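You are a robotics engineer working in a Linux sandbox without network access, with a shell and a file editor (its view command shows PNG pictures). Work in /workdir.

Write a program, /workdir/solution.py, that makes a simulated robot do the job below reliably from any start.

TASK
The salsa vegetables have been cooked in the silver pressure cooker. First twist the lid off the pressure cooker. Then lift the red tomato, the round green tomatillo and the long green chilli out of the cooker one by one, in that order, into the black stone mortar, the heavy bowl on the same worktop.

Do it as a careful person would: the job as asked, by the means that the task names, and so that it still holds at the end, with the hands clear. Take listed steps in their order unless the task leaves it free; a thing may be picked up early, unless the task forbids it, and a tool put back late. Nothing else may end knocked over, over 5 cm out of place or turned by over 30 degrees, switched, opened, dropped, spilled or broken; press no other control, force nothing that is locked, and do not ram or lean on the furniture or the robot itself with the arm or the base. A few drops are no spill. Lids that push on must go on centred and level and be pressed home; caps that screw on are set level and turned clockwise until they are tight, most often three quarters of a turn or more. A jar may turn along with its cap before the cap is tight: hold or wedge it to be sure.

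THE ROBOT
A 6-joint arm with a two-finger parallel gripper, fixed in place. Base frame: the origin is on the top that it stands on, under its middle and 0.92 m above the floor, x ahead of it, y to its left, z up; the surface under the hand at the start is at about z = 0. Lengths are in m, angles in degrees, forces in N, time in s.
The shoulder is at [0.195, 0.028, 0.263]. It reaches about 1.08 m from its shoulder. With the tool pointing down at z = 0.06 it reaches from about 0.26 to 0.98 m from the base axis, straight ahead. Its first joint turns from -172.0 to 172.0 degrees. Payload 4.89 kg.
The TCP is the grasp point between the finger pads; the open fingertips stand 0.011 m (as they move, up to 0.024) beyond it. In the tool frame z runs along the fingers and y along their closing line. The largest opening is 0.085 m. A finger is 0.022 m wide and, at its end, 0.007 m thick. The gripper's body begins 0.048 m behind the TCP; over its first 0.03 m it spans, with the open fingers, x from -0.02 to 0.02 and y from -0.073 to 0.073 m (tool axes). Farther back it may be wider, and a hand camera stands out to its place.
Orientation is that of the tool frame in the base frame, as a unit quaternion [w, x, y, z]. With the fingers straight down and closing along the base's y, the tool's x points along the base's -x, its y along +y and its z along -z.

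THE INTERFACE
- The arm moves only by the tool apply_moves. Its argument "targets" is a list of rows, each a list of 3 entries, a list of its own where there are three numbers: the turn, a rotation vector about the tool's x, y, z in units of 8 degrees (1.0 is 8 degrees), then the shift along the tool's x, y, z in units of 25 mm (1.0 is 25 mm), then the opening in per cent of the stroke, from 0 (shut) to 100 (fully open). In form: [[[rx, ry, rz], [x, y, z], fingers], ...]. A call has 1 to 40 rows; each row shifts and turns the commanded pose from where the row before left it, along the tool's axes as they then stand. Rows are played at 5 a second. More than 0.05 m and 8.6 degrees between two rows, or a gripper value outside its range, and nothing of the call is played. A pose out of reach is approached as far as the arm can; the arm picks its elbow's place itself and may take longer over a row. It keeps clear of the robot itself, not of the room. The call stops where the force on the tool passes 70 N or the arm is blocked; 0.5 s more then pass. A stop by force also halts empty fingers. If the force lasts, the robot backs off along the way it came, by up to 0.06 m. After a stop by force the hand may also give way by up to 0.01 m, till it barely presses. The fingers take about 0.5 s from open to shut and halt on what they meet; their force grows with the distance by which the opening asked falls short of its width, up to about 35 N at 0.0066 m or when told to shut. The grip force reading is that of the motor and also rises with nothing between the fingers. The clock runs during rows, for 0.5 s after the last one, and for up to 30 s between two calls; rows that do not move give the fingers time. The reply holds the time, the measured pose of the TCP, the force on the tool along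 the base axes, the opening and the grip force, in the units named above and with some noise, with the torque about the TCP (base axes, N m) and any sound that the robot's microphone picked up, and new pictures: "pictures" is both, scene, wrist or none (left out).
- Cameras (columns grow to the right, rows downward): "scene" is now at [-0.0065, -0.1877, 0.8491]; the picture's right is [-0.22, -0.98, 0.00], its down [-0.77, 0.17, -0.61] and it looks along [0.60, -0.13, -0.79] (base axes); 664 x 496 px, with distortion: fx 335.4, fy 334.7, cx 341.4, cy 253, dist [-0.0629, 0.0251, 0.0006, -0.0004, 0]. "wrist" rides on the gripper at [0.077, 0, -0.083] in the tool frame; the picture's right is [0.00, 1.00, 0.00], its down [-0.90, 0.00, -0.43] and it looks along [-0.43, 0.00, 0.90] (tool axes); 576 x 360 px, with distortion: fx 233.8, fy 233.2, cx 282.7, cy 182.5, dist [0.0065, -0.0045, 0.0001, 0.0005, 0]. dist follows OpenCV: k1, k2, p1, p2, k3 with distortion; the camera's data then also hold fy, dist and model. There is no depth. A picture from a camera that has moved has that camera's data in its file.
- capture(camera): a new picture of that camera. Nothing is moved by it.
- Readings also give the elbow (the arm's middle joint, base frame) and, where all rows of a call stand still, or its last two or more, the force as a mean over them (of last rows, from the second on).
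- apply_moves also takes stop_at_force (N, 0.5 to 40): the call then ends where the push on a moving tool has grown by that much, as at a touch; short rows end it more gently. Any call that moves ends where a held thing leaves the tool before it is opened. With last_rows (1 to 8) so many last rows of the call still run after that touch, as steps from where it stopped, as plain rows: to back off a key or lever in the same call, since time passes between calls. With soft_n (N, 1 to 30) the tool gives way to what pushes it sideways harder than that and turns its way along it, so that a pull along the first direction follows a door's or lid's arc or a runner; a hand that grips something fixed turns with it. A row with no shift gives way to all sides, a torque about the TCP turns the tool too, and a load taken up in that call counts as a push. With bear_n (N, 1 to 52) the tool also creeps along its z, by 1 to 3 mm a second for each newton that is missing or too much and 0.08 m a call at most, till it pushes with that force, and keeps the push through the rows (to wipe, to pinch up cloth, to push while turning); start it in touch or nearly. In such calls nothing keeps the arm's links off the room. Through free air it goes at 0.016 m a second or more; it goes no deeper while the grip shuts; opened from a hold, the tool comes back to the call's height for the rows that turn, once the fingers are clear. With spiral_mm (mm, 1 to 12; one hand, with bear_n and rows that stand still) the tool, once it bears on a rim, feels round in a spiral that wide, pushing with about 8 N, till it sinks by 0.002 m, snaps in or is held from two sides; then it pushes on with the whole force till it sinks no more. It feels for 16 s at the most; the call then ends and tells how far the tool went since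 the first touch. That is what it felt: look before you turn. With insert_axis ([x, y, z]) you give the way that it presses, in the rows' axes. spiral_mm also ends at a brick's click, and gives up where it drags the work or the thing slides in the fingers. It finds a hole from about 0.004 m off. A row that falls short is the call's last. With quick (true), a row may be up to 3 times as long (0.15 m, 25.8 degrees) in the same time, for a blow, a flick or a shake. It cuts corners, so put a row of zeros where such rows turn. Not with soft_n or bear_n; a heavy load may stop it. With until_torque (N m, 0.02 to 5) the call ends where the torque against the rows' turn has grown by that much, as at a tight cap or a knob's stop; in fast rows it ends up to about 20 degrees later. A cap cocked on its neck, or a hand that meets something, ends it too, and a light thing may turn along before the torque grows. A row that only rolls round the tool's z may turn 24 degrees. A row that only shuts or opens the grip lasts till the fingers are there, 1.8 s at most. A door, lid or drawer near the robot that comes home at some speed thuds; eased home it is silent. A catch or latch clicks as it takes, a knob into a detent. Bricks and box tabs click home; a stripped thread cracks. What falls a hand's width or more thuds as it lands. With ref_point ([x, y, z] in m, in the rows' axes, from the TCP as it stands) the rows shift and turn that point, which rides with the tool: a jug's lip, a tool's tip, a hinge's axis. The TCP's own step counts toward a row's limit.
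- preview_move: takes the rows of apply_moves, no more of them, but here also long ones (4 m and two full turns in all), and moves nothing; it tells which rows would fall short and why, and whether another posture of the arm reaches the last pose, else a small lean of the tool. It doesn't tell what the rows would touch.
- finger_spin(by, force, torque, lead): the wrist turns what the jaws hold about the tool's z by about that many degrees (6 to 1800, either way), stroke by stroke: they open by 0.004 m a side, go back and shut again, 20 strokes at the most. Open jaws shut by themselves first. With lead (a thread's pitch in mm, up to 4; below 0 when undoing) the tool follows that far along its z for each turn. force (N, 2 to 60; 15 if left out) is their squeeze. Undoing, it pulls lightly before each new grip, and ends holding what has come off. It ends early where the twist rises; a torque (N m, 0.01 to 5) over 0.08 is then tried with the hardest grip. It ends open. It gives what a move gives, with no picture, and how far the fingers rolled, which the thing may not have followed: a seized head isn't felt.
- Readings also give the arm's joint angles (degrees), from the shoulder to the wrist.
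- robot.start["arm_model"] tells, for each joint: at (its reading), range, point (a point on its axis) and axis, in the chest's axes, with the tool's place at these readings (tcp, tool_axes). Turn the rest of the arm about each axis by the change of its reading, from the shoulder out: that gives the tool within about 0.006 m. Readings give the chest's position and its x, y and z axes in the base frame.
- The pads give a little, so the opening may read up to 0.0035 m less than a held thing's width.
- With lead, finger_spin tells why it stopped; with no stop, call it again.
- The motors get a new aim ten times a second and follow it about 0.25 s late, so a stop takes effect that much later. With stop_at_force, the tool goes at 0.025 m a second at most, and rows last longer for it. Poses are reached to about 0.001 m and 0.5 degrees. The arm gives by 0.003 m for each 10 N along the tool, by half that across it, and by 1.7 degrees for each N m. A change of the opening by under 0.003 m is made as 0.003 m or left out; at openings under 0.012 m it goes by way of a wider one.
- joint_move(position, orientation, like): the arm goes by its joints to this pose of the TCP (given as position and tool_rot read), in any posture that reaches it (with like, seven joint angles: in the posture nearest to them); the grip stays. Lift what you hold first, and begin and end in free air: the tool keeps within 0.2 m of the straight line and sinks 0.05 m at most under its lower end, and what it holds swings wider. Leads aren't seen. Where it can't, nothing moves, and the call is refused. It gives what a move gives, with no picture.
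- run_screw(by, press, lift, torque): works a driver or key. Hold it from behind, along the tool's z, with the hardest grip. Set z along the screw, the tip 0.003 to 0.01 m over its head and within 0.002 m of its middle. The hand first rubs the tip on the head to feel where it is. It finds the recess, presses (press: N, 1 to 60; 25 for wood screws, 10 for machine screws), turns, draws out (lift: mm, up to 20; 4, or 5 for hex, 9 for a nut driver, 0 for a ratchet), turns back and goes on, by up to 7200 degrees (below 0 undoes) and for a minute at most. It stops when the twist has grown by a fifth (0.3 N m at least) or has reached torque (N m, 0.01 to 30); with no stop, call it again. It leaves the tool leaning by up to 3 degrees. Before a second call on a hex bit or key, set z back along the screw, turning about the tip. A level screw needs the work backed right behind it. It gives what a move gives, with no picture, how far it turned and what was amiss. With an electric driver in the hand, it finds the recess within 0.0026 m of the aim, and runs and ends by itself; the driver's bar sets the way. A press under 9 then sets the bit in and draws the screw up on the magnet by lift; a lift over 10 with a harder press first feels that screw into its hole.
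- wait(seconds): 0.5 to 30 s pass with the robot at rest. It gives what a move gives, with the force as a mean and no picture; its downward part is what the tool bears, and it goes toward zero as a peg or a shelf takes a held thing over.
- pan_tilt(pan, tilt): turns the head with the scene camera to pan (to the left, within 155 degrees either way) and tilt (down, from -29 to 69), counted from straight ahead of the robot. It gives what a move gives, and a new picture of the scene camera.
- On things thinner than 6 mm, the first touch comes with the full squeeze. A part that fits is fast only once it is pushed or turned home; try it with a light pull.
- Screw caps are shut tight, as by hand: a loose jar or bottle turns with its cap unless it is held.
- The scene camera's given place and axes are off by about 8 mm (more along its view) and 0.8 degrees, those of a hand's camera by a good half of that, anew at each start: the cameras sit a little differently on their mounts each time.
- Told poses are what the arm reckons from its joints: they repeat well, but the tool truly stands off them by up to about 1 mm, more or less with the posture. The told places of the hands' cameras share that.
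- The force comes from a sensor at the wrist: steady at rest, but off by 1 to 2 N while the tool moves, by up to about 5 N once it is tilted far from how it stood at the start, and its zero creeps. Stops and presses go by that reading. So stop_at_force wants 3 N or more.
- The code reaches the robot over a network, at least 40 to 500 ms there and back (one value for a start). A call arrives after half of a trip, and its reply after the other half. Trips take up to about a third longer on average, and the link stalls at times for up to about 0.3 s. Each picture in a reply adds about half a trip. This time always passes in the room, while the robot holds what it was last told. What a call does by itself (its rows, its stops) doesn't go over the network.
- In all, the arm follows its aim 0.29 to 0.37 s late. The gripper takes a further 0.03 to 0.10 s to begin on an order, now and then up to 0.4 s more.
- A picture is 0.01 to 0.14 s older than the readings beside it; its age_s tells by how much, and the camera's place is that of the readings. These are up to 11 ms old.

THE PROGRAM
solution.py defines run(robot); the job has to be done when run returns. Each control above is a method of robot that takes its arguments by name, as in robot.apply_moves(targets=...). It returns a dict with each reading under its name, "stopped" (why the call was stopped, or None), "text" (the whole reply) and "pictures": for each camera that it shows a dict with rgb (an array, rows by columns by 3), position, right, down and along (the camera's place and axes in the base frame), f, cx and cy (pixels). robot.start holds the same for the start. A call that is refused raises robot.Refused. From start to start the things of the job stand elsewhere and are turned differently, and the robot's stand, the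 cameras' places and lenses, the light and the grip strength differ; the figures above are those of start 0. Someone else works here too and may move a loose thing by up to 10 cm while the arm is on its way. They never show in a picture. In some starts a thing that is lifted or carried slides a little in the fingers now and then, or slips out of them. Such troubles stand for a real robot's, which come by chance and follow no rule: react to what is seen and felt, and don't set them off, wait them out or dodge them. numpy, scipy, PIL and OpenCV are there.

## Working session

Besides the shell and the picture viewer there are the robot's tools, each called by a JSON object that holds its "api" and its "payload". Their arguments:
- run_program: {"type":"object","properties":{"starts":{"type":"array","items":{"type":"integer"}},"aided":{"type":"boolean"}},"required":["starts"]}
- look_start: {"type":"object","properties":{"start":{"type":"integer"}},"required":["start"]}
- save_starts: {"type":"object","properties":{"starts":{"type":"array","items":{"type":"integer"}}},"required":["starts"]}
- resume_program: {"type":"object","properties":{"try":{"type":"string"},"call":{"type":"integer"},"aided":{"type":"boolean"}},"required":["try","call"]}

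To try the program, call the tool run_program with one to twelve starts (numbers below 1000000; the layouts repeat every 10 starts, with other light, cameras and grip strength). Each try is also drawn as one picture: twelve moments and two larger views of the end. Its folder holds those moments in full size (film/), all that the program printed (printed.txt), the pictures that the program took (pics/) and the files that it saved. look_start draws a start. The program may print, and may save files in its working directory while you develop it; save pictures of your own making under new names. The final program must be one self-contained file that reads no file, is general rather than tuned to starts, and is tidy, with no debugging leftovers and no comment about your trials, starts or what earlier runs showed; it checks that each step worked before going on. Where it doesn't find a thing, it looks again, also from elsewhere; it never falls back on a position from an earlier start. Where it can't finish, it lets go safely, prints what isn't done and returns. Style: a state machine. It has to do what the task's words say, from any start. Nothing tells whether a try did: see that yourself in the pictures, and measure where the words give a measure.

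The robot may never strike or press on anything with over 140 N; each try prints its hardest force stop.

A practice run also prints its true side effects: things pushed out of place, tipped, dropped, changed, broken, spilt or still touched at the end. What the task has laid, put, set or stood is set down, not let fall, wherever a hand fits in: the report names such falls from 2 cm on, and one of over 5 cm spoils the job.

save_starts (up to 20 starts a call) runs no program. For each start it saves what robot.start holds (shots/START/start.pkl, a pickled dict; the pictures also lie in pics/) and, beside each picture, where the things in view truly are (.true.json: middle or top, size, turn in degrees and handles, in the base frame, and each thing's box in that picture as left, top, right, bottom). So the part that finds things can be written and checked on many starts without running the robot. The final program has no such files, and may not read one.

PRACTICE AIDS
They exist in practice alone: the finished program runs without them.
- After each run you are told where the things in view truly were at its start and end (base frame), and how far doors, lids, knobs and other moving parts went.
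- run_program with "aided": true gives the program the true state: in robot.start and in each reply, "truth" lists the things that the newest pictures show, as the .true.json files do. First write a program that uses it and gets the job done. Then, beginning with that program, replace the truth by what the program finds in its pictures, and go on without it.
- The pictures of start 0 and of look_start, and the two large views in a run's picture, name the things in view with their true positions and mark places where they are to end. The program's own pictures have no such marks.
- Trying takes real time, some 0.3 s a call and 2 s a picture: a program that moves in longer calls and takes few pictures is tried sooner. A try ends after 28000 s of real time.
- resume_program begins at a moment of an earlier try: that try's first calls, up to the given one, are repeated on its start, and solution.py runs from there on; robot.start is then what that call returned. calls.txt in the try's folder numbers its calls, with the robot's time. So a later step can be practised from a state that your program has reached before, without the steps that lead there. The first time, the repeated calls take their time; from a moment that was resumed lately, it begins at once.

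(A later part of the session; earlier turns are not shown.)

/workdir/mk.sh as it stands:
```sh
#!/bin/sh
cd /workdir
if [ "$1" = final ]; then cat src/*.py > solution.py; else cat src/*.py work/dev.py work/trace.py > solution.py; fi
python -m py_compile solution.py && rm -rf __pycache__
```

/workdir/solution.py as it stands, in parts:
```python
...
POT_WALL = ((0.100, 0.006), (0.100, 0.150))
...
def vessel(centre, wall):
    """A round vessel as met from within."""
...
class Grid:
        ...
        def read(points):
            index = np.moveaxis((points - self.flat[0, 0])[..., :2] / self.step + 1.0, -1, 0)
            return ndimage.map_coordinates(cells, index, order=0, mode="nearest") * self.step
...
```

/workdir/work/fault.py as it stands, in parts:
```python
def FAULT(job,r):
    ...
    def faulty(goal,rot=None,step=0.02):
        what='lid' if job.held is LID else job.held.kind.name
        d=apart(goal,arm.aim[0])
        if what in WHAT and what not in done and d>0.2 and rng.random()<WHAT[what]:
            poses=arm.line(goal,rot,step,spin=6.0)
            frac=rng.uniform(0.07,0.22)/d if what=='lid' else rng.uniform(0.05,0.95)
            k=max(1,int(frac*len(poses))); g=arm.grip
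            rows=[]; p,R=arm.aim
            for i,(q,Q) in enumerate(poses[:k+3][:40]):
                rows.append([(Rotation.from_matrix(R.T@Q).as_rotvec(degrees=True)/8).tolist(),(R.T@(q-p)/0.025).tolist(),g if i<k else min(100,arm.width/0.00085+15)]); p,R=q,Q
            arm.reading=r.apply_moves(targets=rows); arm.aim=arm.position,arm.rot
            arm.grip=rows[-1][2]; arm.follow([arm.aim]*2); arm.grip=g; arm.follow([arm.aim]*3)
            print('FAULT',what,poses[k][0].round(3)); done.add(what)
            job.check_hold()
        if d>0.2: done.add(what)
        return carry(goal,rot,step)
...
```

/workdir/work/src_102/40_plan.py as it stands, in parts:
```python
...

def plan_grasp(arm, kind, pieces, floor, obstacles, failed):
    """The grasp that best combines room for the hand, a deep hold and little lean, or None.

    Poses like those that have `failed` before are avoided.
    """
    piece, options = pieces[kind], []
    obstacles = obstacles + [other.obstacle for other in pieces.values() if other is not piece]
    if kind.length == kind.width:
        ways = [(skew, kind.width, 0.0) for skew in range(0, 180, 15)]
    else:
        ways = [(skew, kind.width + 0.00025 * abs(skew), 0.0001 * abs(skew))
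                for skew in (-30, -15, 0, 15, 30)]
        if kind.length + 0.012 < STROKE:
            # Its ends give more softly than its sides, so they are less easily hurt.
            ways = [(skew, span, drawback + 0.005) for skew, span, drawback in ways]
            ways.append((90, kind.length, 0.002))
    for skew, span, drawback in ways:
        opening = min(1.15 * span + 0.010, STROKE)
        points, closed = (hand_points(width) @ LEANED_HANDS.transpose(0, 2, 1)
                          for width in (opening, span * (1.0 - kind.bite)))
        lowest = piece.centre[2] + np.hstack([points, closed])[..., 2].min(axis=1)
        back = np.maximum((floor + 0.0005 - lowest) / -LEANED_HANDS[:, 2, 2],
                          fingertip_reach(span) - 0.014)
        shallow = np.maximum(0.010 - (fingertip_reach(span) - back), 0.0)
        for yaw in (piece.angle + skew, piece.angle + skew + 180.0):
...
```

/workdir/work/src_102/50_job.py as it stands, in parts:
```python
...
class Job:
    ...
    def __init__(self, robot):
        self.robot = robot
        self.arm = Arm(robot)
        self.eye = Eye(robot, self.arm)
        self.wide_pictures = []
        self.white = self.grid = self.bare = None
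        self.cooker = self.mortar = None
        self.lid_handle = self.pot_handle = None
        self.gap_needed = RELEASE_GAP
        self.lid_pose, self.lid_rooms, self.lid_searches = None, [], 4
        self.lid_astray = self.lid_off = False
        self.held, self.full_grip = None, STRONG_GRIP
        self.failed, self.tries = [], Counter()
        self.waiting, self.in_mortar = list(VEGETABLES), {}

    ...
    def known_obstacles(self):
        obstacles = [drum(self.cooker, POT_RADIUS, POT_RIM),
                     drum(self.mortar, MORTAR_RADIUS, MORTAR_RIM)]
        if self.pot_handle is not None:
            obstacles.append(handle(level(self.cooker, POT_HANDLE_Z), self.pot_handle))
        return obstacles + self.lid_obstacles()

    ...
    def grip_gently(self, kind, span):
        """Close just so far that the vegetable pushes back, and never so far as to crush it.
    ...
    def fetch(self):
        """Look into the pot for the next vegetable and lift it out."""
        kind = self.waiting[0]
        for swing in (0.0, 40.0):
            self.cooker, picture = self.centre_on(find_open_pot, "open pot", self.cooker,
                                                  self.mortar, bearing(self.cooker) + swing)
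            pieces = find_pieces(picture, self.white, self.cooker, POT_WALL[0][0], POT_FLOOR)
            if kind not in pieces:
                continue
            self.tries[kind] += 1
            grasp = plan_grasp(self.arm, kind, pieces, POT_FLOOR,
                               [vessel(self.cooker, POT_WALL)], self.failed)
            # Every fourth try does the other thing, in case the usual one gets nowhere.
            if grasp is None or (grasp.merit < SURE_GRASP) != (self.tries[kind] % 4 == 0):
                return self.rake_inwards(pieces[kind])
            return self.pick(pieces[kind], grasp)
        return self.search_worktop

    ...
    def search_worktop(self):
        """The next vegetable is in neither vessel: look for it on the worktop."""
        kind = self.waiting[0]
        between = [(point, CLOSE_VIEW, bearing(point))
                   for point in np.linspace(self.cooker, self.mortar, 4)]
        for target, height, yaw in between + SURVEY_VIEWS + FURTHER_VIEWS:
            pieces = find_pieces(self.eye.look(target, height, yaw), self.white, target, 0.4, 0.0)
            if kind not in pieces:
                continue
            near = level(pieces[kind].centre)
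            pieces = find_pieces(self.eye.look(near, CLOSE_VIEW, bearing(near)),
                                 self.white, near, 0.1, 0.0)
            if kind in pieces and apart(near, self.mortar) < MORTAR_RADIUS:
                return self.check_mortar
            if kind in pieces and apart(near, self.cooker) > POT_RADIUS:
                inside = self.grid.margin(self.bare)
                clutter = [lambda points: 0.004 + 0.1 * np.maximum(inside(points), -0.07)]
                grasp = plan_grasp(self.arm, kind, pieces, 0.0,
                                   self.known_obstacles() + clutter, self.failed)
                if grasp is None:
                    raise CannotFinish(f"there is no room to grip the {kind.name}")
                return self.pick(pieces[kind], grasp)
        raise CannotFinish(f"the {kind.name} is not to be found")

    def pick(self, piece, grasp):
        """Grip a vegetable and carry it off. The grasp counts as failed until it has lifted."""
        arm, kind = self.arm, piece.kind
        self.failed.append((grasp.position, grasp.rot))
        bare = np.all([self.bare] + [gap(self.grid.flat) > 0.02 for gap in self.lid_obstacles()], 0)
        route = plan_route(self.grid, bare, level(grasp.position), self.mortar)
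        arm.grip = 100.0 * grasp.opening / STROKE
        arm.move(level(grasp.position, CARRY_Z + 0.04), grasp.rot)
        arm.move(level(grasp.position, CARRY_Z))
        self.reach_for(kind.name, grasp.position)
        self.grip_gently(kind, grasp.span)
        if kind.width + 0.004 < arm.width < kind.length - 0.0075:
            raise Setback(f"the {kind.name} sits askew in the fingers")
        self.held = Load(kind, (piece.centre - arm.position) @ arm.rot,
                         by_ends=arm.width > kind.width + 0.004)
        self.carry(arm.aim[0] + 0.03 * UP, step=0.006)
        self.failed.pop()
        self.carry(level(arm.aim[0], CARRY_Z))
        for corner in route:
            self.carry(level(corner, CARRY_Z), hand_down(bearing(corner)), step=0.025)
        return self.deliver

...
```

```bash
cd /workdir; python - <<'E'
import re
p='src/40_plan.py'; s=open(p).read()
s=s.replace('''def plan_grasp(arm, kind, pieces, floor, obstacles, failed):
    """The grasp that best combines room for the hand, a deep hold and little lean, or None.

    Poses like those that have `failed` before are avoided.
    """''','''def plan_grasp(arm, kind, pieces, floor, obstacles, failed, dented):
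    """The grasp that best combines room for the hand, a deep hold and little lean, or None.

    Poses like those that have `failed` before are avoided, and so are the ends of the `dented`.
    """''')
s=s.replace('''            # Its ends give more softly than its sides, so they are less easily hurt.
            ways = [(skew, span, drawback + 0.005) for skew, span, drawback in ways]
            ways.append((90, kind.length, 0.002))
''','''            # Its ends are less easily hurt than its sides, but hold badly once they are dented.
            for_sides, for_ends = (0.0, 0.010) if kind in dented else (0.005, 0.002)
            ways = [(skew, span, drawback + for_sides) for skew, span, drawback in ways]
            ways.append((90, kind.length, for_ends))
''')
open(p,'w').write(s)
p='src/50_job.py'; s=open(p).read()
s=s.replace("self.failed, self.tries = [], Counter()","self.failed, self.dented, self.tries = [], set(), Counter()")
s=s.replace("[vessel(self.cooker, POT_WALL)], self.failed)","[vessel(self.cooker, POT_WALL)], self.failed, self.dented)")
s=s.replace("self.known_obstacles() + clutter, self.failed)","self.known_obstacles() + clutter, self.failed, self.dented)")
s=s.replace('''        self.grip_gently(kind, grasp.span)
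''','''        self.dented.add(kind)
        self.grip_gently(kind, grasp.span)
''')
open(p,'w').write(s)
E
diff -r work/src_102 src; ./mk.sh; (cat work/resume.py; echo "FROM='103_start62'; STATE='search_worktop'; SET={'dented':{VEGETABLES[0]}}") >> solution.py
```

```text
diff -r work/src_102/40_plan.py src/40_plan.py
38c38
< def plan_grasp(arm, kind, pieces, floor, obstacles, failed):
---
> def plan_grasp(arm, kind, pieces, floor, obstacles, failed, dented):
41c41
<     Poses like those that have `failed` before are avoided.
---
>     Poses like those that have `failed` before are avoided, and so are the ends of the `dented`.
51,53c51,54
<             # Its ends give more softly than its sides, so they are less easily hurt.
<             ways = [(skew, span, drawback + 0.005) for skew, span, drawback in ways]
<             ways.append((90, kind.length, 0.002))
---
>             # Its ends are less easily hurt than its sides, but hold badly once they are dented.
>             for_sides, for_ends = (0.0, 0.010) if kind in dented else (0.005, 0.002)
>             ways = [(skew, span, drawback + for_sides) for skew, span, drawback in ways]
>             ways.append((90, kind.length, for_ends))
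diff -r work/src_102/50_job.py src/50_job.py
28c28
<         self.failed, self.tries = [], Counter()
---
>         self.failed, self.dented, self.tries = [], set(), Counter()
322c322
<                                [vessel(self.cooker, POT_WALL)], self.failed)
---
>                                [vessel(self.cooker, POT_WALL)], self.failed, self.dented)
363c363
<                                    self.known_obstacles() + clutter, self.failed)
---
>                                    self.known_obstacles() + clutter, self.failed, self.dented)
378a379
>         self.dented.add(kind)
```

{"api": "resume_program", "payload": {"try": "102_start62", "call": 92, "aided": true}}

```text
start 62: the program ran to its end; ended at 479 s after 127 calls; force stops 0; side effects: none; picture: runs/105_start62/film.png
truly, at the start (base frame, m): pressure cooker middle [0.569, -0.527, 0.075], turned 45.0 degrees; lava stone mortar middle [0.838, 0.073, 0.05], turned -43.0 degrees; stone pestle middle [0.665, 0.17, 0.052], turned 45.0 degrees; tortilla press lid middle [0.921, -0.026, 0.143], turned to 112.0 degrees (shut 0.0, open 112.0); tongs middle [0.777, -0.091, 0.015], turned 135.0 degrees
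truly, at the end (base frame, m): pressure cooker middle [0.567, -0.525, 0.075], turned 40.0 degrees; plum tomato middle [0.861, 0.073, 0.067], turned 175.0 degrees; lava stone mortar middle [0.838, 0.073, 0.05], turned -43.0 degrees; tomatillo middle [0.816, 0.101, 0.064], turned 32.0 degrees; jalapeno chilli middle [0.808, 0.057, 0.054], turned 138.0 degrees; tortilla press lid middle [0.921, -0.026, 0.143], turned to 112.0 degrees (shut 0.0, open 112.0); serrano chilli middle [0.977, 0.155, 0.008], turned 61.0 degrees; stone pestle middle [0.665, 0.17, 0.052], turned 45.0 degrees; serrano chilli middle [1.0, 0.131, 0.008], turned 53.0 degrees; tongs middle [0.777, -0.091, 0.015], turned 135.0 degrees; tortilla press middle [1.014, -0.123, 0.025], turned 45.0 degrees
truly, parts that move: tortilla press lid turns from 0 (shut) to 112 (open) degrees: 112 at the start, 112 to 112 on the way, 112 at the end
Setback in 'search_worktop': the load slipped out of the fingers.
Done: the lid is off and the tomato, tomatillo and chilli are in the mortar.
```

```bash
cd /workdir; python work/t40.py 105; ./mk.sh; (cat work/fault.py; echo "SEED=5; WHAT={'tomato':1.0}") | sed 's/and d>0.2 and/and d>0.12 and/' >> solution.py
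```

```text
105_start62 1 top cross FAIL 45.3>46.5/2.5 44.6>46.5/2.7 | 0.5@0.06!
105_start62 2 top cross ok 45.3>48.0/7.1 | 7.3 7.2 7.2 7.6 7.3 7.5
```

{"api": "run_program", "payload": {"starts": [41,42,45,47,50,53,62,67], "aided": true}}

```text
start 41: the program ran to its end; ended at 235 s after 104 calls; force stops 0; side effects: none; picture: runs/106_start41/film.png
truly, at the start (base frame, m): pressure cooker middle [0.569, -0.527, 0.075], turned 45.0 degrees; lava stone mortar middle [0.808, 0.083, 0.05], turned 46.0 degrees; pressure cooker lid middle [0.565, -0.523, 0.178], turned 45.0 degrees
truly, at the end (base frame, m): pressure cooker middle [0.567, -0.528, 0.075], turned 43.0 degrees; plum tomato middle [0.172, -0.016, 0.023], turned 126.0 degrees; lava stone mortar middle [0.808, 0.083, 0.05], turned 46.0 degrees; tomatillo middle [0.519, -0.477, 0.026], turned 43.0 degrees; jalapeno chilli middle [0.547, -0.507, 0.019], turned 43.0 degrees
truly, parts that move: tortilla press lid turns from 0 (shut) to 112 (open) degrees: 112 at the start, 112 to 112 on the way, 112 at the end
FAULT tomato [ 0.342 -0.258  0.26 ]
Setback in 'fetch': the load slipped out of the fingers.
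Stopped, because there is no room to grip the tomato. Not done: put the tomato into the mortar, put the tomatillo into the mortar, put the chilli into the mortar.

start 42: the program ran to its end; ended at 375 s after 166 calls; force stops 0; side effects: none; picture: runs/106_start42/film.png
truly, at the start (base frame, m): pressure cooker middle [0.569, -0.527, 0.075], turned 45.0 degrees; lava stone mortar middle [0.838, 0.073, 0.05], turned -43.0 degrees; pressure cooker lid middle [0.565, -0.523, 0.178], turned 45.0 degrees
truly, at the end (base frame, m): pressure cooker middle [0.568, -0.526, 0.075], turned 40.0 degrees; plum tomato middle [0.86, 0.073, 0.067], turned 0.0 degrees; lava stone mortar middle [0.838, 0.073, 0.05], turned -43.0 degrees; tomatillo middle [0.813, 0.102, 0.064], turned 31.0 degrees; jalapeno chilli middle [0.806, 0.06, 0.055], turned 147.0 degrees; tortilla press lid middle [0.921, -0.026, 0.143], turned to 112.0 degrees (shut 0.0, open 112.0); serrano chilli middle [0.977, 0.155, 0.008], turned 61.0 degrees; stone pestle middle [0.665, 0.17, 0.052], turned 45.0 degrees; serrano chilli middle [1.0, 0.131, 0.008], turned 53.0 degrees; tongs middle [0.777, -0.091, 0.015], turned 135.0 degrees; tortilla press middle [1.014, -0.123, 0.025], turned 45.0 degrees
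truly, parts that move: tortilla press lid turns from 0 (shut) to 112 (open) degrees: 112 at the start, 112 to 112 on the way, 112 at the end
FAULT tomato [ 0.381 -0.333  0.26 ]
Setback in 'fetch': the load slipped out of the fingers.
Done: the lid is off and the tomato, tomatillo and chilli are in the mortar.

start 45: the program ran to its end; ended at 398 s after 168 calls; force stops 0; side effects: none; picture: runs/106_start45/film.png
truly, at the start (base frame, m): pressure cooker middle [0.498, -0.456, 0.075], turned 45.0 degrees; lava stone mortar middle [0.757, 0.146, 0.05], turned 144.0 degrees; pressure cooker lid middle [0.495, -0.452, 0.178], turned 45.0 degrees
truly, at the end (base frame, m): pressure cooker middle [0.498, -0.457, 0.075], turned 45.0 degrees; plum tomato middle [0.776, 0.155, 0.07], turned -6.0 degrees; lava stone mortar middle [0.757, 0.146, 0.05], turned 145.0 degrees; tomatillo middle [0.727, 0.171, 0.064], turned 38.0 degrees; jalapeno chilli middle [0.722, 0.122, 0.057], turned 123.0 degrees; tortilla press lid middle [0.85, 0.044, 0.143], turned to 112.0 degrees (shut 0.0, open 112.0); serrano chilli middle [0.906, 0.226, 0.008], turned 61.0 degrees; serrano chilli middle [0.929, 0.202, 0.008], turned 53.0 degrees; stone pestle middle [0.594, 0.24, 0.052], turned 45.0 degrees; tongs middle [0.707, -0.02, 0.015], turned 135.0 degrees; tortilla press middle [0.943, -0.052, 0.025], turned 45.0 degrees
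truly, parts that move: tortilla press lid turns from 0 (shut) to 112 (open) degrees: 112 at the start, 112 to 112 on the way, 112 at the end
FAULT tomato [ 0.337 -0.263  0.26 ]
Setback in 'fetch': the load slipped out of the fingers.
Done: the lid is off and the tomato, tomatillo and chilli are in the mortar.

start 47: the program ran to its end; ended at 386 s after 156 calls; force stops 0; side effects: none; picture: runs/106_start47/film.png
truly, at the start (base frame, m): pressure cooker middle [0.534, -0.491, 0.075], turned 45.0 degrees; lava stone mortar middle [0.788, 0.123, 0.05], turned 46.0 degrees; stone pestle middle [0.629, 0.205, 0.052], turned 45.0 degrees; tortilla press lid middle [0.885, 0.009, 0.143], turned to 112.0 degrees (shut 0.0, open 112.0); tongs middle [0.742, -0.056, 0.015], turned 135.0 degrees
truly, at the end (base frame, m): pressure cooker middle [0.532, -0.492, 0.075], turned 42.0 degrees; plum tomato middle [0.804, 0.128, 0.067], turned 10.0 degrees; lava stone mortar middle [0.787, 0.123, 0.05], turned 47.0 degrees; tomatillo middle [0.76, 0.155, 0.064], turned 36.0 degrees; jalapeno chilli middle [0.763, 0.104, 0.054], turned 119.0 degrees; tortilla press lid middle [0.885, 0.009, 0.143], turned to 112.0 degrees (shut 0.0, open 112.0); serrano chilli middle [0.941, 0.19, 0.008], turned 61.0 degrees; serrano chilli middle [0.965, 0.166, 0.008], turned 53.0 degrees; stone pestle middle [0.629, 0.205, 0.052], turned 45.0 degrees; tongs middle [0.742, -0.056, 0.015], turned 135.0 degrees; tortilla press middle [0.979, -0.088, 0.025], turned 45.0 degrees
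truly, parts that move: tortilla press lid turns from 0 (shut) to 112 (open) degrees: 112 at the start, 112 to 112 on the way, 112 at the end
FAULT tomato [ 0.378 -0.329  0.26 ]
Setback in 'fetch': the load slipped out of the fingers.
Done: the lid is off and the tomato, tomatillo and chilli are in the mortar.

start 50: the program ran to its end; ended at 390 s after 155 calls; force stops 0; side effects: none; picture: runs/106_start50/film.png
truly, at the start (base frame, m): pressure cooker middle [0.534, -0.491, 0.075], turned 45.0 degrees; lava stone mortar middle [0.793, 0.122, 0.05], turned -45.0 degrees; pressure cooker lid middle [0.53, -0.488, 0.178], turned 45.0 degrees
truly, at the end (base frame, m): pressure cooker middle [0.532, -0.492, 0.075], turned 44.0 degrees; plum tomato middle [0.816, 0.127, 0.067], turned 9.0 degrees; lava stone mortar middle [0.792, 0.122, 0.05], turned -45.0 degrees; tomatillo middle [0.763, 0.148, 0.064], turned 30.0 degrees; jalapeno chilli middle [0.757, 0.1, 0.057], turned 112.0 degrees; tortilla press lid middle [0.885, 0.009, 0.143], turned to 112.0 degrees (shut 0.0, open 112.0); serrano chilli middle [0.941, 0.191, 0.008], turned 61.0 degrees; serrano chilli middle [0.964, 0.167, 0.008], turned 53.0 degrees; stone pestle middle [0.629, 0.205, 0.052], turned 45.0 degrees; tongs middle [0.742, -0.056, 0.015], turned 135.0 degrees; tortilla press middle [0.979, -0.088, 0.025], turned 45.0 degrees
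truly, parts that move: tortilla press lid turns from 0 (shut) to 112 (open) degrees: 112 at the start, 112 to 112 on the way, 112 at the end
FAULT tomato [ 0.465 -0.379  0.26 ]
Setback in 'fetch': the load slipped out of the fingers.
Done: the lid is off and the tomato, tomatillo and chilli are in the mortar.

start 53: the program ran to its end; ended at 391 s after 160 calls; force stops 0; side effects: none; picture: runs/106_start53/film.png
truly, at the start (base frame, m): pressure cooker middle [0.534, -0.491, 0.075], turned 45.0 degrees; lava stone mortar middle [0.795, 0.118, 0.05], turned 139.0 degrees; pressure cooker lid middle [0.53, -0.488, 0.178], turned 45.0 degrees
truly, at the end (base frame, m): pressure cooker middle [0.531, -0.491, 0.075], turned 40.0 degrees; plum tomato middle [0.818, 0.126, 0.067], turned -172.0 degrees; lava stone mortar middle [0.795, 0.118, 0.05], turned 139.0 degrees; tomatillo middle [0.765, 0.153, 0.065], turned 41.0 degrees; jalapeno chilli middle [0.768, 0.096, 0.054], turned 156.0 degrees; tortilla press lid middle [0.885, 0.009, 0.143], turned to 112.0 degrees (shut 0.0, open 112.0); serrano chilli middle [0.941, 0.191, 0.008], turned 61.0 degrees; serrano chilli middle [0.964, 0.167, 0.008], turned 53.0 degrees; stone pestle middle [0.629, 0.205, 0.052], turned 45.0 degrees; tongs middle [0.742, -0.056, 0.015], turned 135.0 degrees; tortilla press middle [0.979, -0.088, 0.025], turned 45.0 degrees
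truly, parts that move: tortilla press lid turns from 0 (shut) to 112 (open) degrees: 112 at the start, 112 to 112 on the way, 112 at the end
FAULT tomato [ 0.384 -0.334  0.26 ]
Setback in 'fetch': the load slipped out of the fingers.
Done: the lid is off and the tomato, tomatillo and chilli are in the mortar.

start 62: the program ran to its end; ended at 370 s after 161 calls; force stops 0; side effects: none; picture: runs/106_start62/film.png
truly, at the start (base frame, m): pressure cooker middle [0.569, -0.527, 0.075], turned 45.0 degrees; lava stone mortar middle [0.838, 0.073, 0.05], turned -43.0 degrees; stone pestle middle [0.665, 0.17, 0.052], turned 45.0 degrees; tortilla press lid middle [0.921, -0.026, 0.143], turned to 112.0 degrees (shut 0.0, open 112.0); tongs middle [0.777, -0.091, 0.015], turned 135.0 degrees
truly, at the end (base frame, m): pressure cooker middle [0.568, -0.525, 0.075], turned 41.0 degrees; plum tomato middle [0.855, 0.072, 0.067], turned 12.0 degrees; lava stone mortar middle [0.838, 0.073, 0.05], turned -43.0 degrees; tomatillo middle [0.813, 0.102, 0.064], turned 40.0 degrees; jalapeno chilli middle [0.809, 0.05, 0.054], turned 146.0 degrees; tortilla press lid middle [0.921, -0.026, 0.143], turned to 112.0 degrees (shut 0.0, open 112.0); serrano chilli middle [0.977, 0.155, 0.008], turned 61.0 degrees; stone pestle middle [0.665, 0.17, 0.052], turned 45.0 degrees; serrano chilli middle [1.0, 0.131, 0.008], turned 53.0 degrees; tongs middle [0.777, -0.091, 0.015], turned 135.0 degrees; tortilla press middle [1.014, -0.123, 0.025], turned 45.0 degrees
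truly, parts that move: tortilla press lid turns from 0 (shut) to 112 (open) degrees: 112 at the start, 112 to 112 on the way, 112 at the end
FAULT tomato [ 0.428 -0.367  0.26 ]
Setback in 'fetch': the load slipped out of the fingers.
Done: the lid is off and the tomato, tomatillo and chilli are in the mortar.

start 67: the program ran to its end; ended at 414 s after 170 calls; force stops 0; side effects: none; picture: runs/106_start67/film.png
truly, at the start (base frame, m): pressure cooker middle [0.534, -0.491, 0.075], turned 45.0 degrees; lava stone mortar middle [0.788, 0.123, 0.05], turned 46.0 degrees; pressure cooker lid middle [0.53, -0.488, 0.178], turned 45.0 degrees
truly, at the end (base frame, m): pressure cooker middle [0.532, -0.492, 0.075], turned 43.0 degrees; plum tomato middle [0.816, 0.128, 0.067], turned -162.0 degrees; lava stone mortar middle [0.788, 0.123, 0.05], turned 46.0 degrees; tomatillo middle [0.764, 0.15, 0.064], turned 51.0 degrees; jalapeno chilli middle [0.757, 0.097, 0.057], turned 129.0 degrees; tortilla press lid middle [0.885, 0.009, 0.143], turned to 112.0 degrees (shut 0.0, open 112.0); serrano chilli middle [0.941, 0.191, 0.008], turned 61.0 degrees; stone pestle middle [0.629, 0.205, 0.052], turned 45.0 degrees; serrano chilli middle [0.964, 0.167, 0.008], turned 53.0 degrees; tongs middle [0.742, -0.056, 0.015], turned 135.0 degrees; tortilla press middle [0.979, -0.088, 0.025], turned 45.0 degrees
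truly, parts that move: tortilla press lid turns from 0 (shut) to 112 (open) degrees: 112 at the start, 112 to 112 on the way, 112 at the end
FAULT tomato [ 0.43  -0.382  0.26 ]
Setback in 'fetch': the load slipped out of the fingers.
Done: the lid is off and the tomato, tomatillo and chilli are in the mortar.
```

```bash
cd /workdir; python work/t40.py 105; cp work/final_102.py solution.py
```

```text
105_start62 1 top cross FAIL 45.3>46.5/2.5 44.6>46.5/2.7 | 0.5@0.06!
105_start62 2 top cross ok 45.3>48.0/7.1 | 7.3 7.2 7.2 7.6 7.3 7.5
106_start41 1 pot ends  FAIL 66.6*>67.7/2.0 65.9>67.2/2.5 65.2>66.8/3.8 | 3.3 3.0 0.1 0.1 0.1 0.1 0.0
106_start42 1 pot ends  FAIL 67.7*>68.4/1.4 67.0>68.0/2.8 | 2.4 1.9 0.1 0.1 0.0 0.1 0.0
106_start42 2 top cross ok 45.2>46.4/3.2 | 2.8 2.8 2.5 2.6 2.6 2.7
106_start45 1 pot ends  FAIL 66.2>68.9/4.6 | 4.3 4.2 0.1 0.1 0.1 0.0 0.1
106_start45 2 top cross ok 44.1>45.9/3.2 | 2.7 2.5 3.2 1.9 2.0 1.7 2.2
106_start47 1 pot ends  FAIL 67.0>69.2/4.2 | 3.6 3.8 0.1 0.0 0.0 0.1 0.0
106_start47 2 top cross ok 44.7>48.0/9.3 | 9.0 9.6 9.4 8.9 9.6 8.8
106_start50 1 pot ends  FAIL 66.4>68.9/5.1 | 4.4 4.2 0.1 0.1 0.1 0.1 0.1
106_start50 2 pot cross ok 44.2>47.3/6.2 | 5.2 4.9 5.2 5.7 5.1 4.2
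106_start53 1 pot ends  FAIL 68.0>69.7/2.9 | 2.9 2.6 0.2 0.1 0.1 0.0 0.1
106_start53 2 top cross ok 45.3>47.3/7.4 | 4.9 5.0 5.1 4.6 4.9 4.9
106_start62 1 pot ends  FAIL 67.5>69.3/3.1 | 2.8 3.2 0.1 0.2 0.1 0.0 0.0
106_start62 2 top cross ok 45.0>46.8/3.5 | 3.1 2.4 1.5 2.1 1.5 1.8 1.8
106_start67 1 pot ends  FAIL 66.6*>68.5/3.9 | 3.4 3.4 0.0 0.1 0.1 0.0 0.0
106_start67 2 pot cross ok 44.4>46.8/7.1 | 6.2 6.6 5.3 1.9 1.4 1.6 1.5
```

```bash
cd /workdir; ./mk.sh final; cp solution.py work/final_107.py; awk 'length>100' solution.py | wc -l; grep -n 'truth\|open(\|pickle\|FAULT' solution.py
```

```text
0
```

{"api": "run_program", "payload": {"starts": [72,73,74,75,76,77,78,79,80,81,82,83], "aided": false}}

```text
start 72: the program ran to its end; ended at 331 s after 130 calls; force stops 0; side effects: none; picture: runs/107_start72/film.png
truly, at the start (base frame, m): pressure cooker middle [0.569, -0.527, 0.075], turned 45.0 degrees; lava stone mortar middle [0.838, 0.073, 0.05], turned -43.0 degrees; pressure cooker lid middle [0.565, -0.523, 0.178], turned 45.0 degrees
truly, at the end (base frame, m): pressure cooker middle [0.566, -0.526, 0.075], turned 40.0 degrees; plum tomato middle [0.854, 0.08, 0.067], turned -79.0 degrees; lava stone mortar middle [0.836, 0.073, 0.05], turned -42.0 degrees; tomatillo middle [0.807, 0.102, 0.064], turned 49.0 degrees; jalapeno chilli middle [0.808, 0.055, 0.054], turned 153.0 degrees; tortilla press lid middle [0.921, -0.026, 0.143], turned to 112.0 degrees (shut 0.0, open 112.0); stone pestle middle [0.665, 0.17, 0.052], turned 45.0 degrees; serrano chilli middle [0.977, 0.155, 0.008], turned 61.0 degrees; serrano chilli middle [1.0, 0.131, 0.008], turned 53.0 degrees; tongs middle [0.777, -0.091, 0.015], turned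 135.0 degrees; tortilla press middle [1.014, -0.123, 0.025], turned 45.0 degrees
truly, parts that move: tortilla press lid turns from 0 (shut) to 112 (open) degrees: 112 at the start, 112 to 112 on the way, 112 at the end
Done: the lid is off and the tomato, tomatillo and chilli are in the mortar.

start 73: the program ran to its end; ended at 352 s after 127 calls; force stops 0; side effects: none; picture: runs/107_start73/film.png
truly, at the start (base frame, m): pressure cooker middle [0.534, -0.491, 0.075], turned 45.0 degrees; lava stone mortar middle [0.795, 0.118, 0.05], turned 139.0 degrees; pressure cooker lid middle [0.53, -0.488, 0.178], turned 45.0 degrees
truly, at the end (base frame, m): pressure cooker middle [0.532, -0.492, 0.075], turned 44.0 degrees; plum tomato middle [0.815, 0.12, 0.067], turned -103.0 degrees; lava stone mortar middle [0.795, 0.118, 0.05], turned 139.0 degrees; tomatillo middle [0.772, 0.145, 0.064], turned 54.0 degrees; jalapeno chilli middle [0.766, 0.099, 0.058], turned 142.0 degrees; tortilla press lid middle [0.885, 0.009, 0.143], turned to 112.0 degrees (shut 0.0, open 112.0); serrano chilli middle [0.941, 0.191, 0.008], turned 61.0 degrees; serrano chilli middle [0.964, 0.167, 0.008], turned 53.0 degrees; stone pestle middle [0.629, 0.205, 0.052], turned 45.0 degrees; tongs middle [0.742, -0.056, 0.015], turned 135.0 degrees; tortilla press middle [0.979, -0.088, 0.025], turned 45.0 degrees
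truly, parts that move: tortilla press lid turns from 0 (shut) to 112 (open) degrees: 112 at the start, 112 to 112 on the way, 112 at the end
Done: the lid is off and the tomato, tomatillo and chilli are in the mortar.

start 74: the program ran to its end; ended at 308 s after 130 calls; force stops 0; side effects: none; picture: runs/107_start74/film.png
truly, at the start (base frame, m): pressure cooker middle [0.569, -0.456, 0.075], turned 45.0 degrees; lava stone mortar middle [0.828, 0.152, 0.05], turned 47.0 degrees; pressure cooker lid middle [0.565, -0.452, 0.178], turned 45.0 degrees
truly, at the end (base frame, m): pressure cooker middle [0.567, -0.456, 0.075], turned 43.0 degrees; plum tomato middle [0.845, 0.157, 0.067], turned -84.0 degrees; lava stone mortar middle [0.828, 0.152, 0.05], turned 48.0 degrees; tomatillo middle [0.798, 0.175, 0.064], turned 63.0 degrees; jalapeno chilli middle [0.802, 0.13, 0.054], turned 155.0 degrees; tortilla press lid middle [0.921, 0.044, 0.143], turned to 112.0 degrees (shut 0.0, open 112.0); stone pestle middle [0.665, 0.24, 0.052], turned 45.0 degrees; serrano chilli middle [0.977, 0.226, 0.008], turned 61.0 degrees; serrano chilli middle [1.0, 0.202, 0.008], turned 53.0 degrees; tongs middle [0.777, -0.02, 0.015], turned 135.0 degrees; tortilla press middle [1.014, -0.052, 0.025], turned 45.0 degrees
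truly, parts that move: tortilla press lid turns from 0 (shut) to 112 (open) degrees: 112 at the start, 112 to 112 on the way, 112 at the end
Done: the lid is off and the tomato, tomatillo and chilli are in the mortar.

start 75: the program ran to its end; ended at 307 s after 128 calls; force stops 0; side effects: none; picture: runs/107_start75/film.png
truly, at the start (base frame, m): pressure cooker middle [0.498, -0.456, 0.075], turned 45.0 degrees; lava stone mortar middle [0.757, 0.146, 0.05], turned 144.0 degrees; pressure cooker lid middle [0.495, -0.452, 0.178], turned 45.0 degrees
truly, at the end (base frame, m): pressure cooker middle [0.498, -0.457, 0.075], turned 44.0 degrees; plum tomato middle [0.774, 0.152, 0.067], turned -88.0 degrees; lava stone mortar middle [0.757, 0.146, 0.05], turned 144.0 degrees; tomatillo middle [0.731, 0.173, 0.064], turned 63.0 degrees; jalapeno chilli middle [0.729, 0.126, 0.054], turned 146.0 degrees; tortilla press lid middle [0.85, 0.044, 0.143], turned to 112.0 degrees (shut 0.0, open 112.0); serrano chilli middle [0.906, 0.226, 0.008], turned 61.0 degrees; serrano chilli middle [0.929, 0.202, 0.008], turned 53.0 degrees; stone pestle middle [0.594, 0.24, 0.052], turned 45.0 degrees; tongs middle [0.707, -0.02, 0.015], turned 135.0 degrees; tortilla press middle [0.943, -0.052, 0.025], turned 45.0 degrees
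truly, parts that move: tortilla press lid turns from 0 (shut) to 112 (open) degrees: 112 at the start, 112 to 112 on the way, 112 at the end
Done: the lid is off and the tomato, tomatillo and chilli are in the mortar.

start 76: the program ran to its end; ended at 321 s after 130 calls; force stops 0; side effects: none; picture: runs/107_start76/film.png
truly, at the start (base frame, m): pressure cooker middle [0.498, -0.456, 0.075], turned 45.0 degrees; lava stone mortar middle [0.761, 0.158, 0.05], turned -137.0 degrees; pressure cooker lid middle [0.495, -0.452, 0.178], turned 45.0 degrees
truly, at the end (base frame, m): pressure cooker middle [0.496, -0.456, 0.075], turned 41.0 degrees; plum tomato middle [0.781, 0.162, 0.067], turned -84.0 degrees; lava stone mortar middle [0.76, 0.158, 0.05], turned -137.0 degrees; tomatillo middle [0.729, 0.178, 0.064], turned 63.0 degrees; jalapeno chilli middle [0.732, 0.132, 0.057], turned 143.0 degrees; tortilla press lid middle [0.85, 0.044, 0.143], turned to 112.0 degrees (shut 0.0, open 112.0); serrano chilli middle [0.906, 0.226, 0.008], turned 61.0 degrees; serrano chilli middle [0.929, 0.202, 0.008], turned 53.0 degrees; stone pestle middle [0.594, 0.24, 0.052], turned 45.0 degrees; tongs middle [0.707, -0.02, 0.015], turned 135.0 degrees; tortilla press middle [0.943, -0.053, 0.025], turned 45.0 degrees
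truly, parts that move: tortilla press lid turns from 0 (shut) to 112 (open) degrees: 112 at the start, 112 to 112 on the way, 112 at the end
Done: the lid is off and the tomato, tomatillo and chilli are in the mortar.

start 77: the program ran to its end; ended at 312 s after 128 calls; force stops 0; side effects: none; picture: runs/107_start77/film.png
truly, at the start (base frame, m): pressure cooker middle [0.534, -0.491, 0.075], turned 45.0 degrees; lava stone mortar middle [0.788, 0.123, 0.05], turned 46.0 degrees; stone pestle middle [0.629, 0.205, 0.052], turned 45.0 degrees; tongs middle [0.742, -0.056, 0.015], turned 135.0 degrees; tortilla press lid middle [0.885, 0.009, 0.143], turned to 112.0 degrees (shut 0.0, open 112.0)
truly, at the end (base frame, m): pressure cooker middle [0.533, -0.492, 0.075], turned 45.0 degrees; plum tomato middle [0.806, 0.124, 0.067], turned -96.0 degrees; lava stone mortar middle [0.788, 0.123, 0.05], turned 46.0 degrees; tomatillo middle [0.763, 0.149, 0.064], turned 47.0 degrees; jalapeno chilli middle [0.758, 0.103, 0.057], turned 142.0 degrees; tortilla press lid middle [0.885, 0.009, 0.143], turned to 112.0 degrees (shut 0.0, open 112.0); serrano chilli middle [0.941, 0.19, 0.008], turned 61.0 degrees; serrano chilli middle [0.965, 0.166, 0.008], turned 53.0 degrees; stone pestle middle [0.629, 0.205, 0.052], turned 45.0 degrees; tongs middle [0.742, -0.056, 0.015], turned 135.0 degrees; tortilla press middle [0.979, -0.088, 0.025], turned 45.0 degrees
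truly, parts that move: tortilla press lid turns from 0 (shut) to 112 (open) degrees: 112 at the start, 112 to 112 on the way, 112 at the end
Done: the lid is off and the tomato, tomatillo and chilli are in the mortar.

start 78: the program ran to its end; ended at 353 s after 128 calls; force stops 0; side effects: none; picture: runs/107_start78/film.png
truly, at the start (base frame, m): pressure cooker middle [0.569, -0.527, 0.075], turned 45.0 degrees; lava stone mortar middle [0.806, 0.127, 0.05], turned 45.0 degrees; pressure cooker lid middle [0.565, -0.523, 0.178], turned 45.0 degrees
truly, at the end (base frame, m): pressure cooker middle [0.568, -0.525, 0.075], turned 40.0 degrees; plum tomato middle [0.825, 0.127, 0.067], turned -100.0 degrees; lava stone mortar middle [0.806, 0.127, 0.05], turned 45.0 degrees; tomatillo middle [0.782, 0.151, 0.064], turned 57.0 degrees; jalapeno chilli middle [0.775, 0.104, 0.058], turned 132.0 degrees; tortilla press lid middle [0.921, -0.026, 0.143], turned to 112.0 degrees (shut 0.0, open 112.0); stone pestle middle [0.665, 0.17, 0.052], turned 45.0 degrees; serrano chilli middle [0.977, 0.155, 0.008], turned 61.0 degrees; serrano chilli middle [1.0, 0.131, 0.008], turned 53.0 degrees; tongs middle [0.777, -0.091, 0.015], turned 135.0 degrees; clay casserole middle [0.725, 0.357, 0.022], turned 135.0 degrees
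truly, parts that move: tortilla press lid turns from 0 (shut) to 112 (open) degrees: 112 at the start, 112 to 112 on the way, 112 at the end
Done: the lid is off and the tomato, tomatillo and chilli are in the mortar.

start 79: the program ran to its end; ended at 330 s after 127 calls; force stops 0; side effects: none; picture: runs/107_start79/film.png
truly, at the start (base frame, m): pressure cooker middle [0.534, -0.491, 0.075], turned 45.0 degrees; lava stone mortar middle [0.796, 0.107, 0.05], turned -43.0 degrees; stone pestle middle [0.629, 0.205, 0.052], turned 45.0 degrees; tortilla press lid middle [0.885, 0.009, 0.143], turned to 112.0 degrees (shut 0.0, open 112.0)
truly, at the end (base frame, m): pressure cooker middle [0.533, -0.491, 0.075], turned 42.0 degrees; plum tomato middle [0.817, 0.112, 0.067], turned -76.0 degrees; lava stone mortar middle [0.796, 0.107, 0.05], turned -43.0 degrees; tomatillo middle [0.767, 0.128, 0.064], turned 57.0 degrees; jalapeno chilli middle [0.768, 0.081, 0.057], turned 139.0 degrees; tortilla press lid middle [0.885, 0.009, 0.143], turned to 112.0 degrees (shut 0.0, open 112.0); serrano chilli middle [0.941, 0.19, 0.008], turned 61.0 degrees; serrano chilli middle [0.965, 0.166, 0.008], turned 53.0 degrees; stone pestle middle [0.629, 0.205, 0.052], turned 45.0 degrees; tongs middle [0.742, -0.056, 0.015], turned 135.0 degrees; tortilla press middle [0.979, -0.088, 0.025], turned 45.0 degrees
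truly, parts that move: tortilla press lid turns from 0 (shut) to 112 (open) degrees: 112 at the start, 112 to 112 on the way, 112 at the end
Done: the lid is off and the tomato, tomatillo and chilli are in the mortar.

start 80: the program ran to its end; ended at 311 s after 126 calls; force stops 0; side effects: none; picture: runs/107_start80/film.png
truly, at the start (base frame, m): pressure cooker middle [0.534, -0.491, 0.075], turned 45.0 degrees; lava stone mortar middle [0.793, 0.122, 0.05], turned -45.0 degrees; pressure cooker lid middle [0.53, -0.488, 0.178], turned 45.0 degrees
truly, at the end (base frame, m): pressure cooker middle [0.532, -0.494, 0.075], turned 44.0 degrees; plum tomato middle [0.811, 0.125, 0.067], turned -102.0 degrees; lava stone mortar middle [0.793, 0.122, 0.05], turned -45.0 degrees; tomatillo middle [0.768, 0.147, 0.064], turned 52.0 degrees; jalapeno chilli middle [0.765, 0.105, 0.054], turned 142.0 degrees; tortilla press lid middle [0.885, 0.009, 0.143], turned to 112.0 degrees (shut 0.0, open 112.0); serrano chilli middle [0.941, 0.191, 0.008], turned 61.0 degrees; serrano chilli middle [0.964, 0.167, 0.008], turned 53.0 degrees; stone pestle middle [0.629, 0.205, 0.052], turned 45.0 degrees; tongs middle [0.742, -0.056, 0.015], turned 135.0 degrees; tortilla press middle [0.979, -0.088, 0.025], turned 45.0 degrees
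truly, parts that move: tortilla press lid turns from 0 (shut) to 112 (open) degrees: 112 at the start, 112 to 112 on the way, 112 at the end
Done: the lid is off and the tomato, tomatillo and chilli are in the mortar.

start 81: the program ran to its end; ended at 322 s after 130 calls; force stops 0; side effects: none; picture: runs/107_start81/film.png
truly, at the start (base frame, m): pressure cooker middle [0.569, -0.527, 0.075], turned 45.0 degrees; lava stone mortar middle [0.808, 0.083, 0.05], turned 46.0 degrees; pressure cooker lid middle [0.565, -0.523, 0.178], turned 45.0 degrees
truly, at the end (base frame, m): pressure cooker middle [0.567, -0.526, 0.075], turned 39.0 degrees; plum tomato middle [0.827, 0.087, 0.067], turned -79.0 degrees; lava stone mortar middle [0.807, 0.082, 0.05], turned 46.0 degrees; tomatillo middle [0.779, 0.104, 0.064], turned 53.0 degrees; jalapeno chilli middle [0.775, 0.058, 0.057], turned 127.0 degrees; tortilla press lid middle [0.921, -0.026, 0.143], turned to 112.0 degrees (shut 0.0, open 112.0); stone pestle middle [0.665, 0.17, 0.052], turned 45.0 degrees; serrano chilli middle [0.977, 0.155, 0.008], turned 61.0 degrees; serrano chilli middle [1.0, 0.131, 0.008], turned 53.0 degrees; tongs middle [0.777, -0.091, 0.015], turned 135.0 degrees; tortilla press middle [1.014, -0.123, 0.025], turned 45.0 degrees
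truly, parts that move: tortilla press lid turns from 0 (shut) to 112 (open) degrees: 112 at the start, 112 to 112 on the way, 112 at the end
Done: the lid is off and the tomato, tomatillo and chilli are in the mortar.

start 82: the program ran to its end; ended at 328 s after 125 calls; force stops 0; side effects: none; picture: runs/107_start82/film.png
truly, at the start (base frame, m): pressure cooker middle [0.569, -0.527, 0.075], turned 45.0 degrees; lava stone mortar middle [0.838, 0.073, 0.05], turned -43.0 degrees; pressure cooker lid middle [0.565, -0.523, 0.178], turned 45.0 degrees
truly, at the end (base frame, m): pressure cooker middle [0.568, -0.529, 0.075], turned 45.0 degrees; plum tomato middle [0.855, 0.076, 0.067], turned -85.0 degrees; lava stone mortar middle [0.838, 0.073, 0.05], turned -43.0 degrees; tomatillo middle [0.809, 0.094, 0.064], turned 61.0 degrees; jalapeno chilli middle [0.81, 0.057, 0.054], turned 144.0 degrees; tortilla press lid middle [0.921, -0.026, 0.143], turned to 112.0 degrees (shut 0.0, open 112.0); stone pestle middle [0.665, 0.17, 0.052], turned 45.0 degrees; serrano chilli middle [0.977, 0.155, 0.008], turned 61.0 degrees; serrano chilli middle [1.0, 0.131, 0.008], turned 53.0 degrees; tongs middle [0.777, -0.091, 0.015], turned 135.0 degrees; tortilla press middle [1.014, -0.123, 0.025], turned 45.0 degrees
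truly, parts that move: tortilla press lid turns from 0 (shut) to 112 (open) degrees: 112 at the start, 112 to 112 on the way, 112 at the end
Done: the lid is off and the tomato, tomatillo and chilli are in the mortar.

start 83: the program ran to its end; ended at 314 s after 130 calls; force stops 0; side effects: none; picture: runs/107_start83/film.png
truly, at the start (base frame, m): pressure cooker middle [0.534, -0.491, 0.075], turned 45.0 degrees; lava stone mortar middle [0.795, 0.118, 0.05], turned 139.0 degrees; stone pestle middle [0.629, 0.205, 0.052], turned 45.0 degrees; tortilla press lid middle [0.885, 0.009, 0.143], turned to 112.0 degrees (shut 0.0, open 112.0); tongs middle [0.742, -0.056, 0.015], turned 135.0 degrees
truly, at the end (base frame, m): pressure cooker middle [0.532, -0.49, 0.075], turned 41.0 degrees; plum tomato middle [0.814, 0.119, 0.067], turned -95.0 degrees; lava stone mortar middle [0.795, 0.118, 0.05], turned 139.0 degrees; tomatillo middle [0.768, 0.14, 0.064], turned 69.0 degrees; jalapeno chilli middle [0.764, 0.096, 0.058], turned 132.0 degrees; tortilla press lid middle [0.885, 0.009, 0.143], turned to 112.0 degrees (shut 0.0, open 112.0); serrano chilli middle [0.941, 0.191, 0.008], turned 61.0 degrees; serrano chilli middle [0.964, 0.167, 0.008], turned 53.0 degrees; stone pestle middle [0.629, 0.205, 0.052], turned 45.0 degrees; tongs middle [0.742, -0.056, 0.015], turned 135.0 degrees; tortilla press middle [0.979, -0.088, 0.025], turned 45.0 degrees
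truly, parts that move: tortilla press lid turns from 0 (shut) to 112 (open) degrees: 112 at the start, 112 to 112 on the way, 112 at the end
Done: the lid is off and the tomato, tomatillo and chilli are in the mortar.
```

```bash
cd /workdir; cmp solution.py runs/107_start83/solution.py && echo "same file as tested"; python - <<'E'
import cv2,numpy as np,glob
ims=[]
for s in range(72,84):
    a=cv2.resize(cv2.imread(sorted(glob.glob('runs/107_start%d/film/*.png'%s))[-1]),(330,248))
    b=cv2.imread(sorted(glob.glob('runs/107_start%d/pics/*wrist.png'%s))[-1])[30:230,190:380]
    im=np.hstack([a,cv2.resize(b,(236,248))]); cv2.putText(im,str(s),(5,22),0,0.8,(0,255,255),2); ims.append(im)
cv2.imwrite('work/end107.png',np.vstack([np.hstack(ims[i:i+3]) for i in range(0,12,3)]))
E
```

```text
same file as tested
```

View /workdir/work/end107.png

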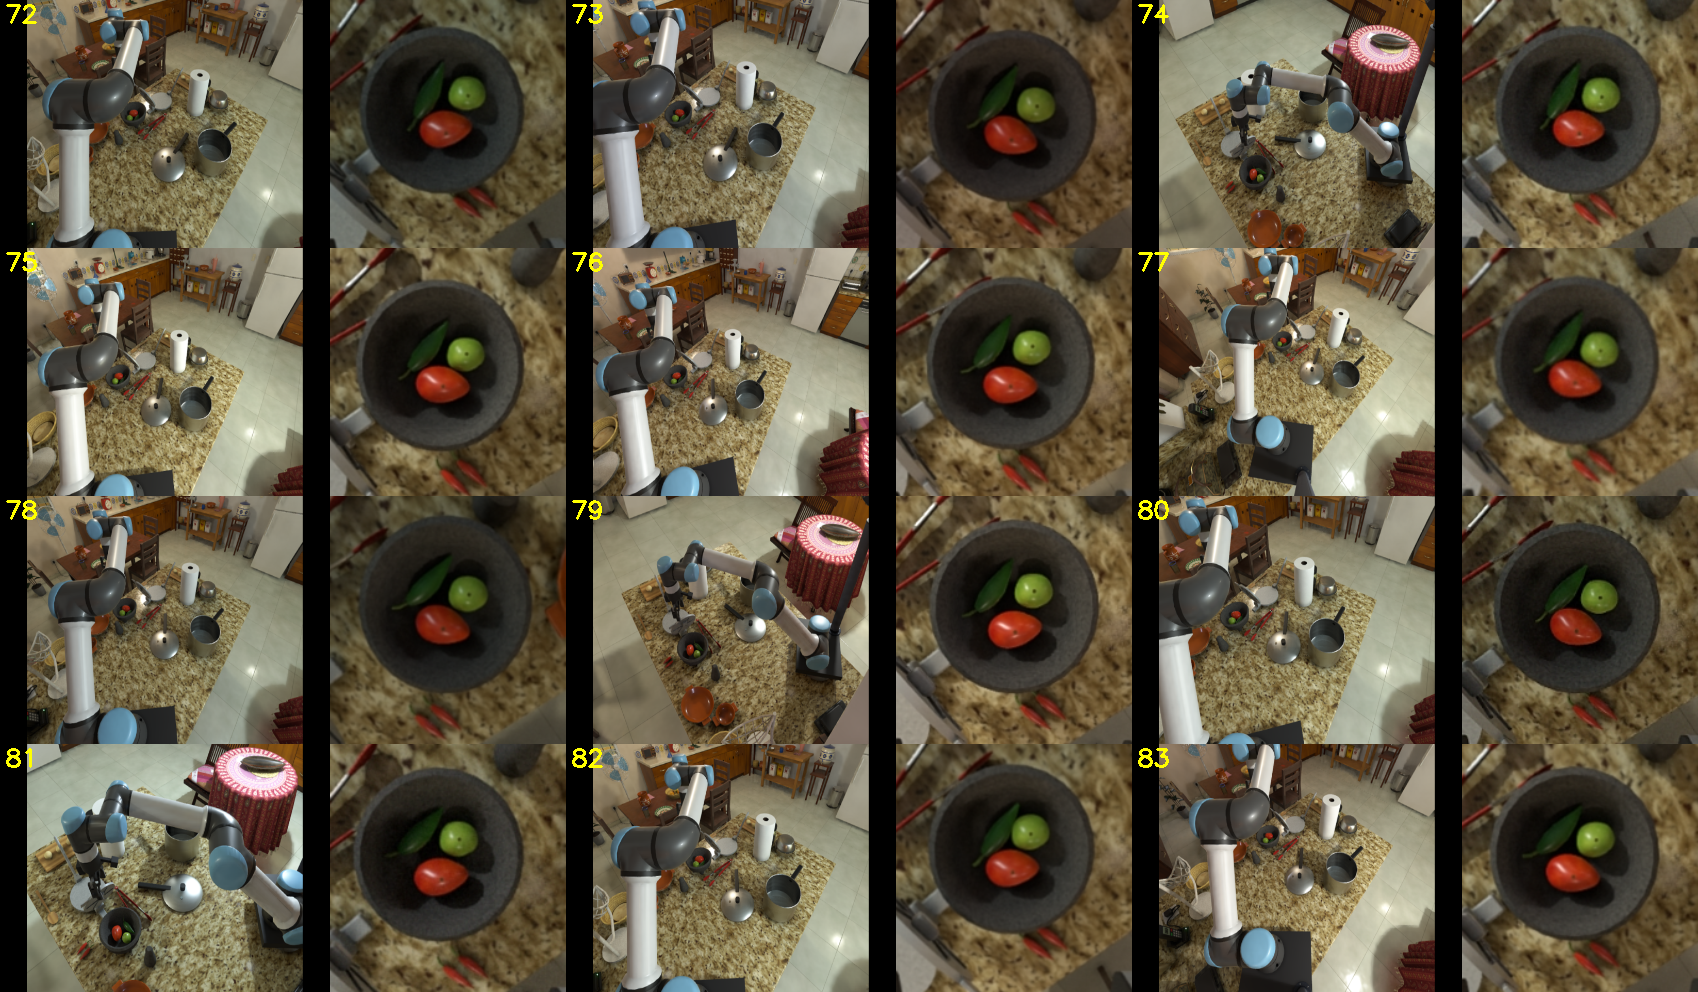

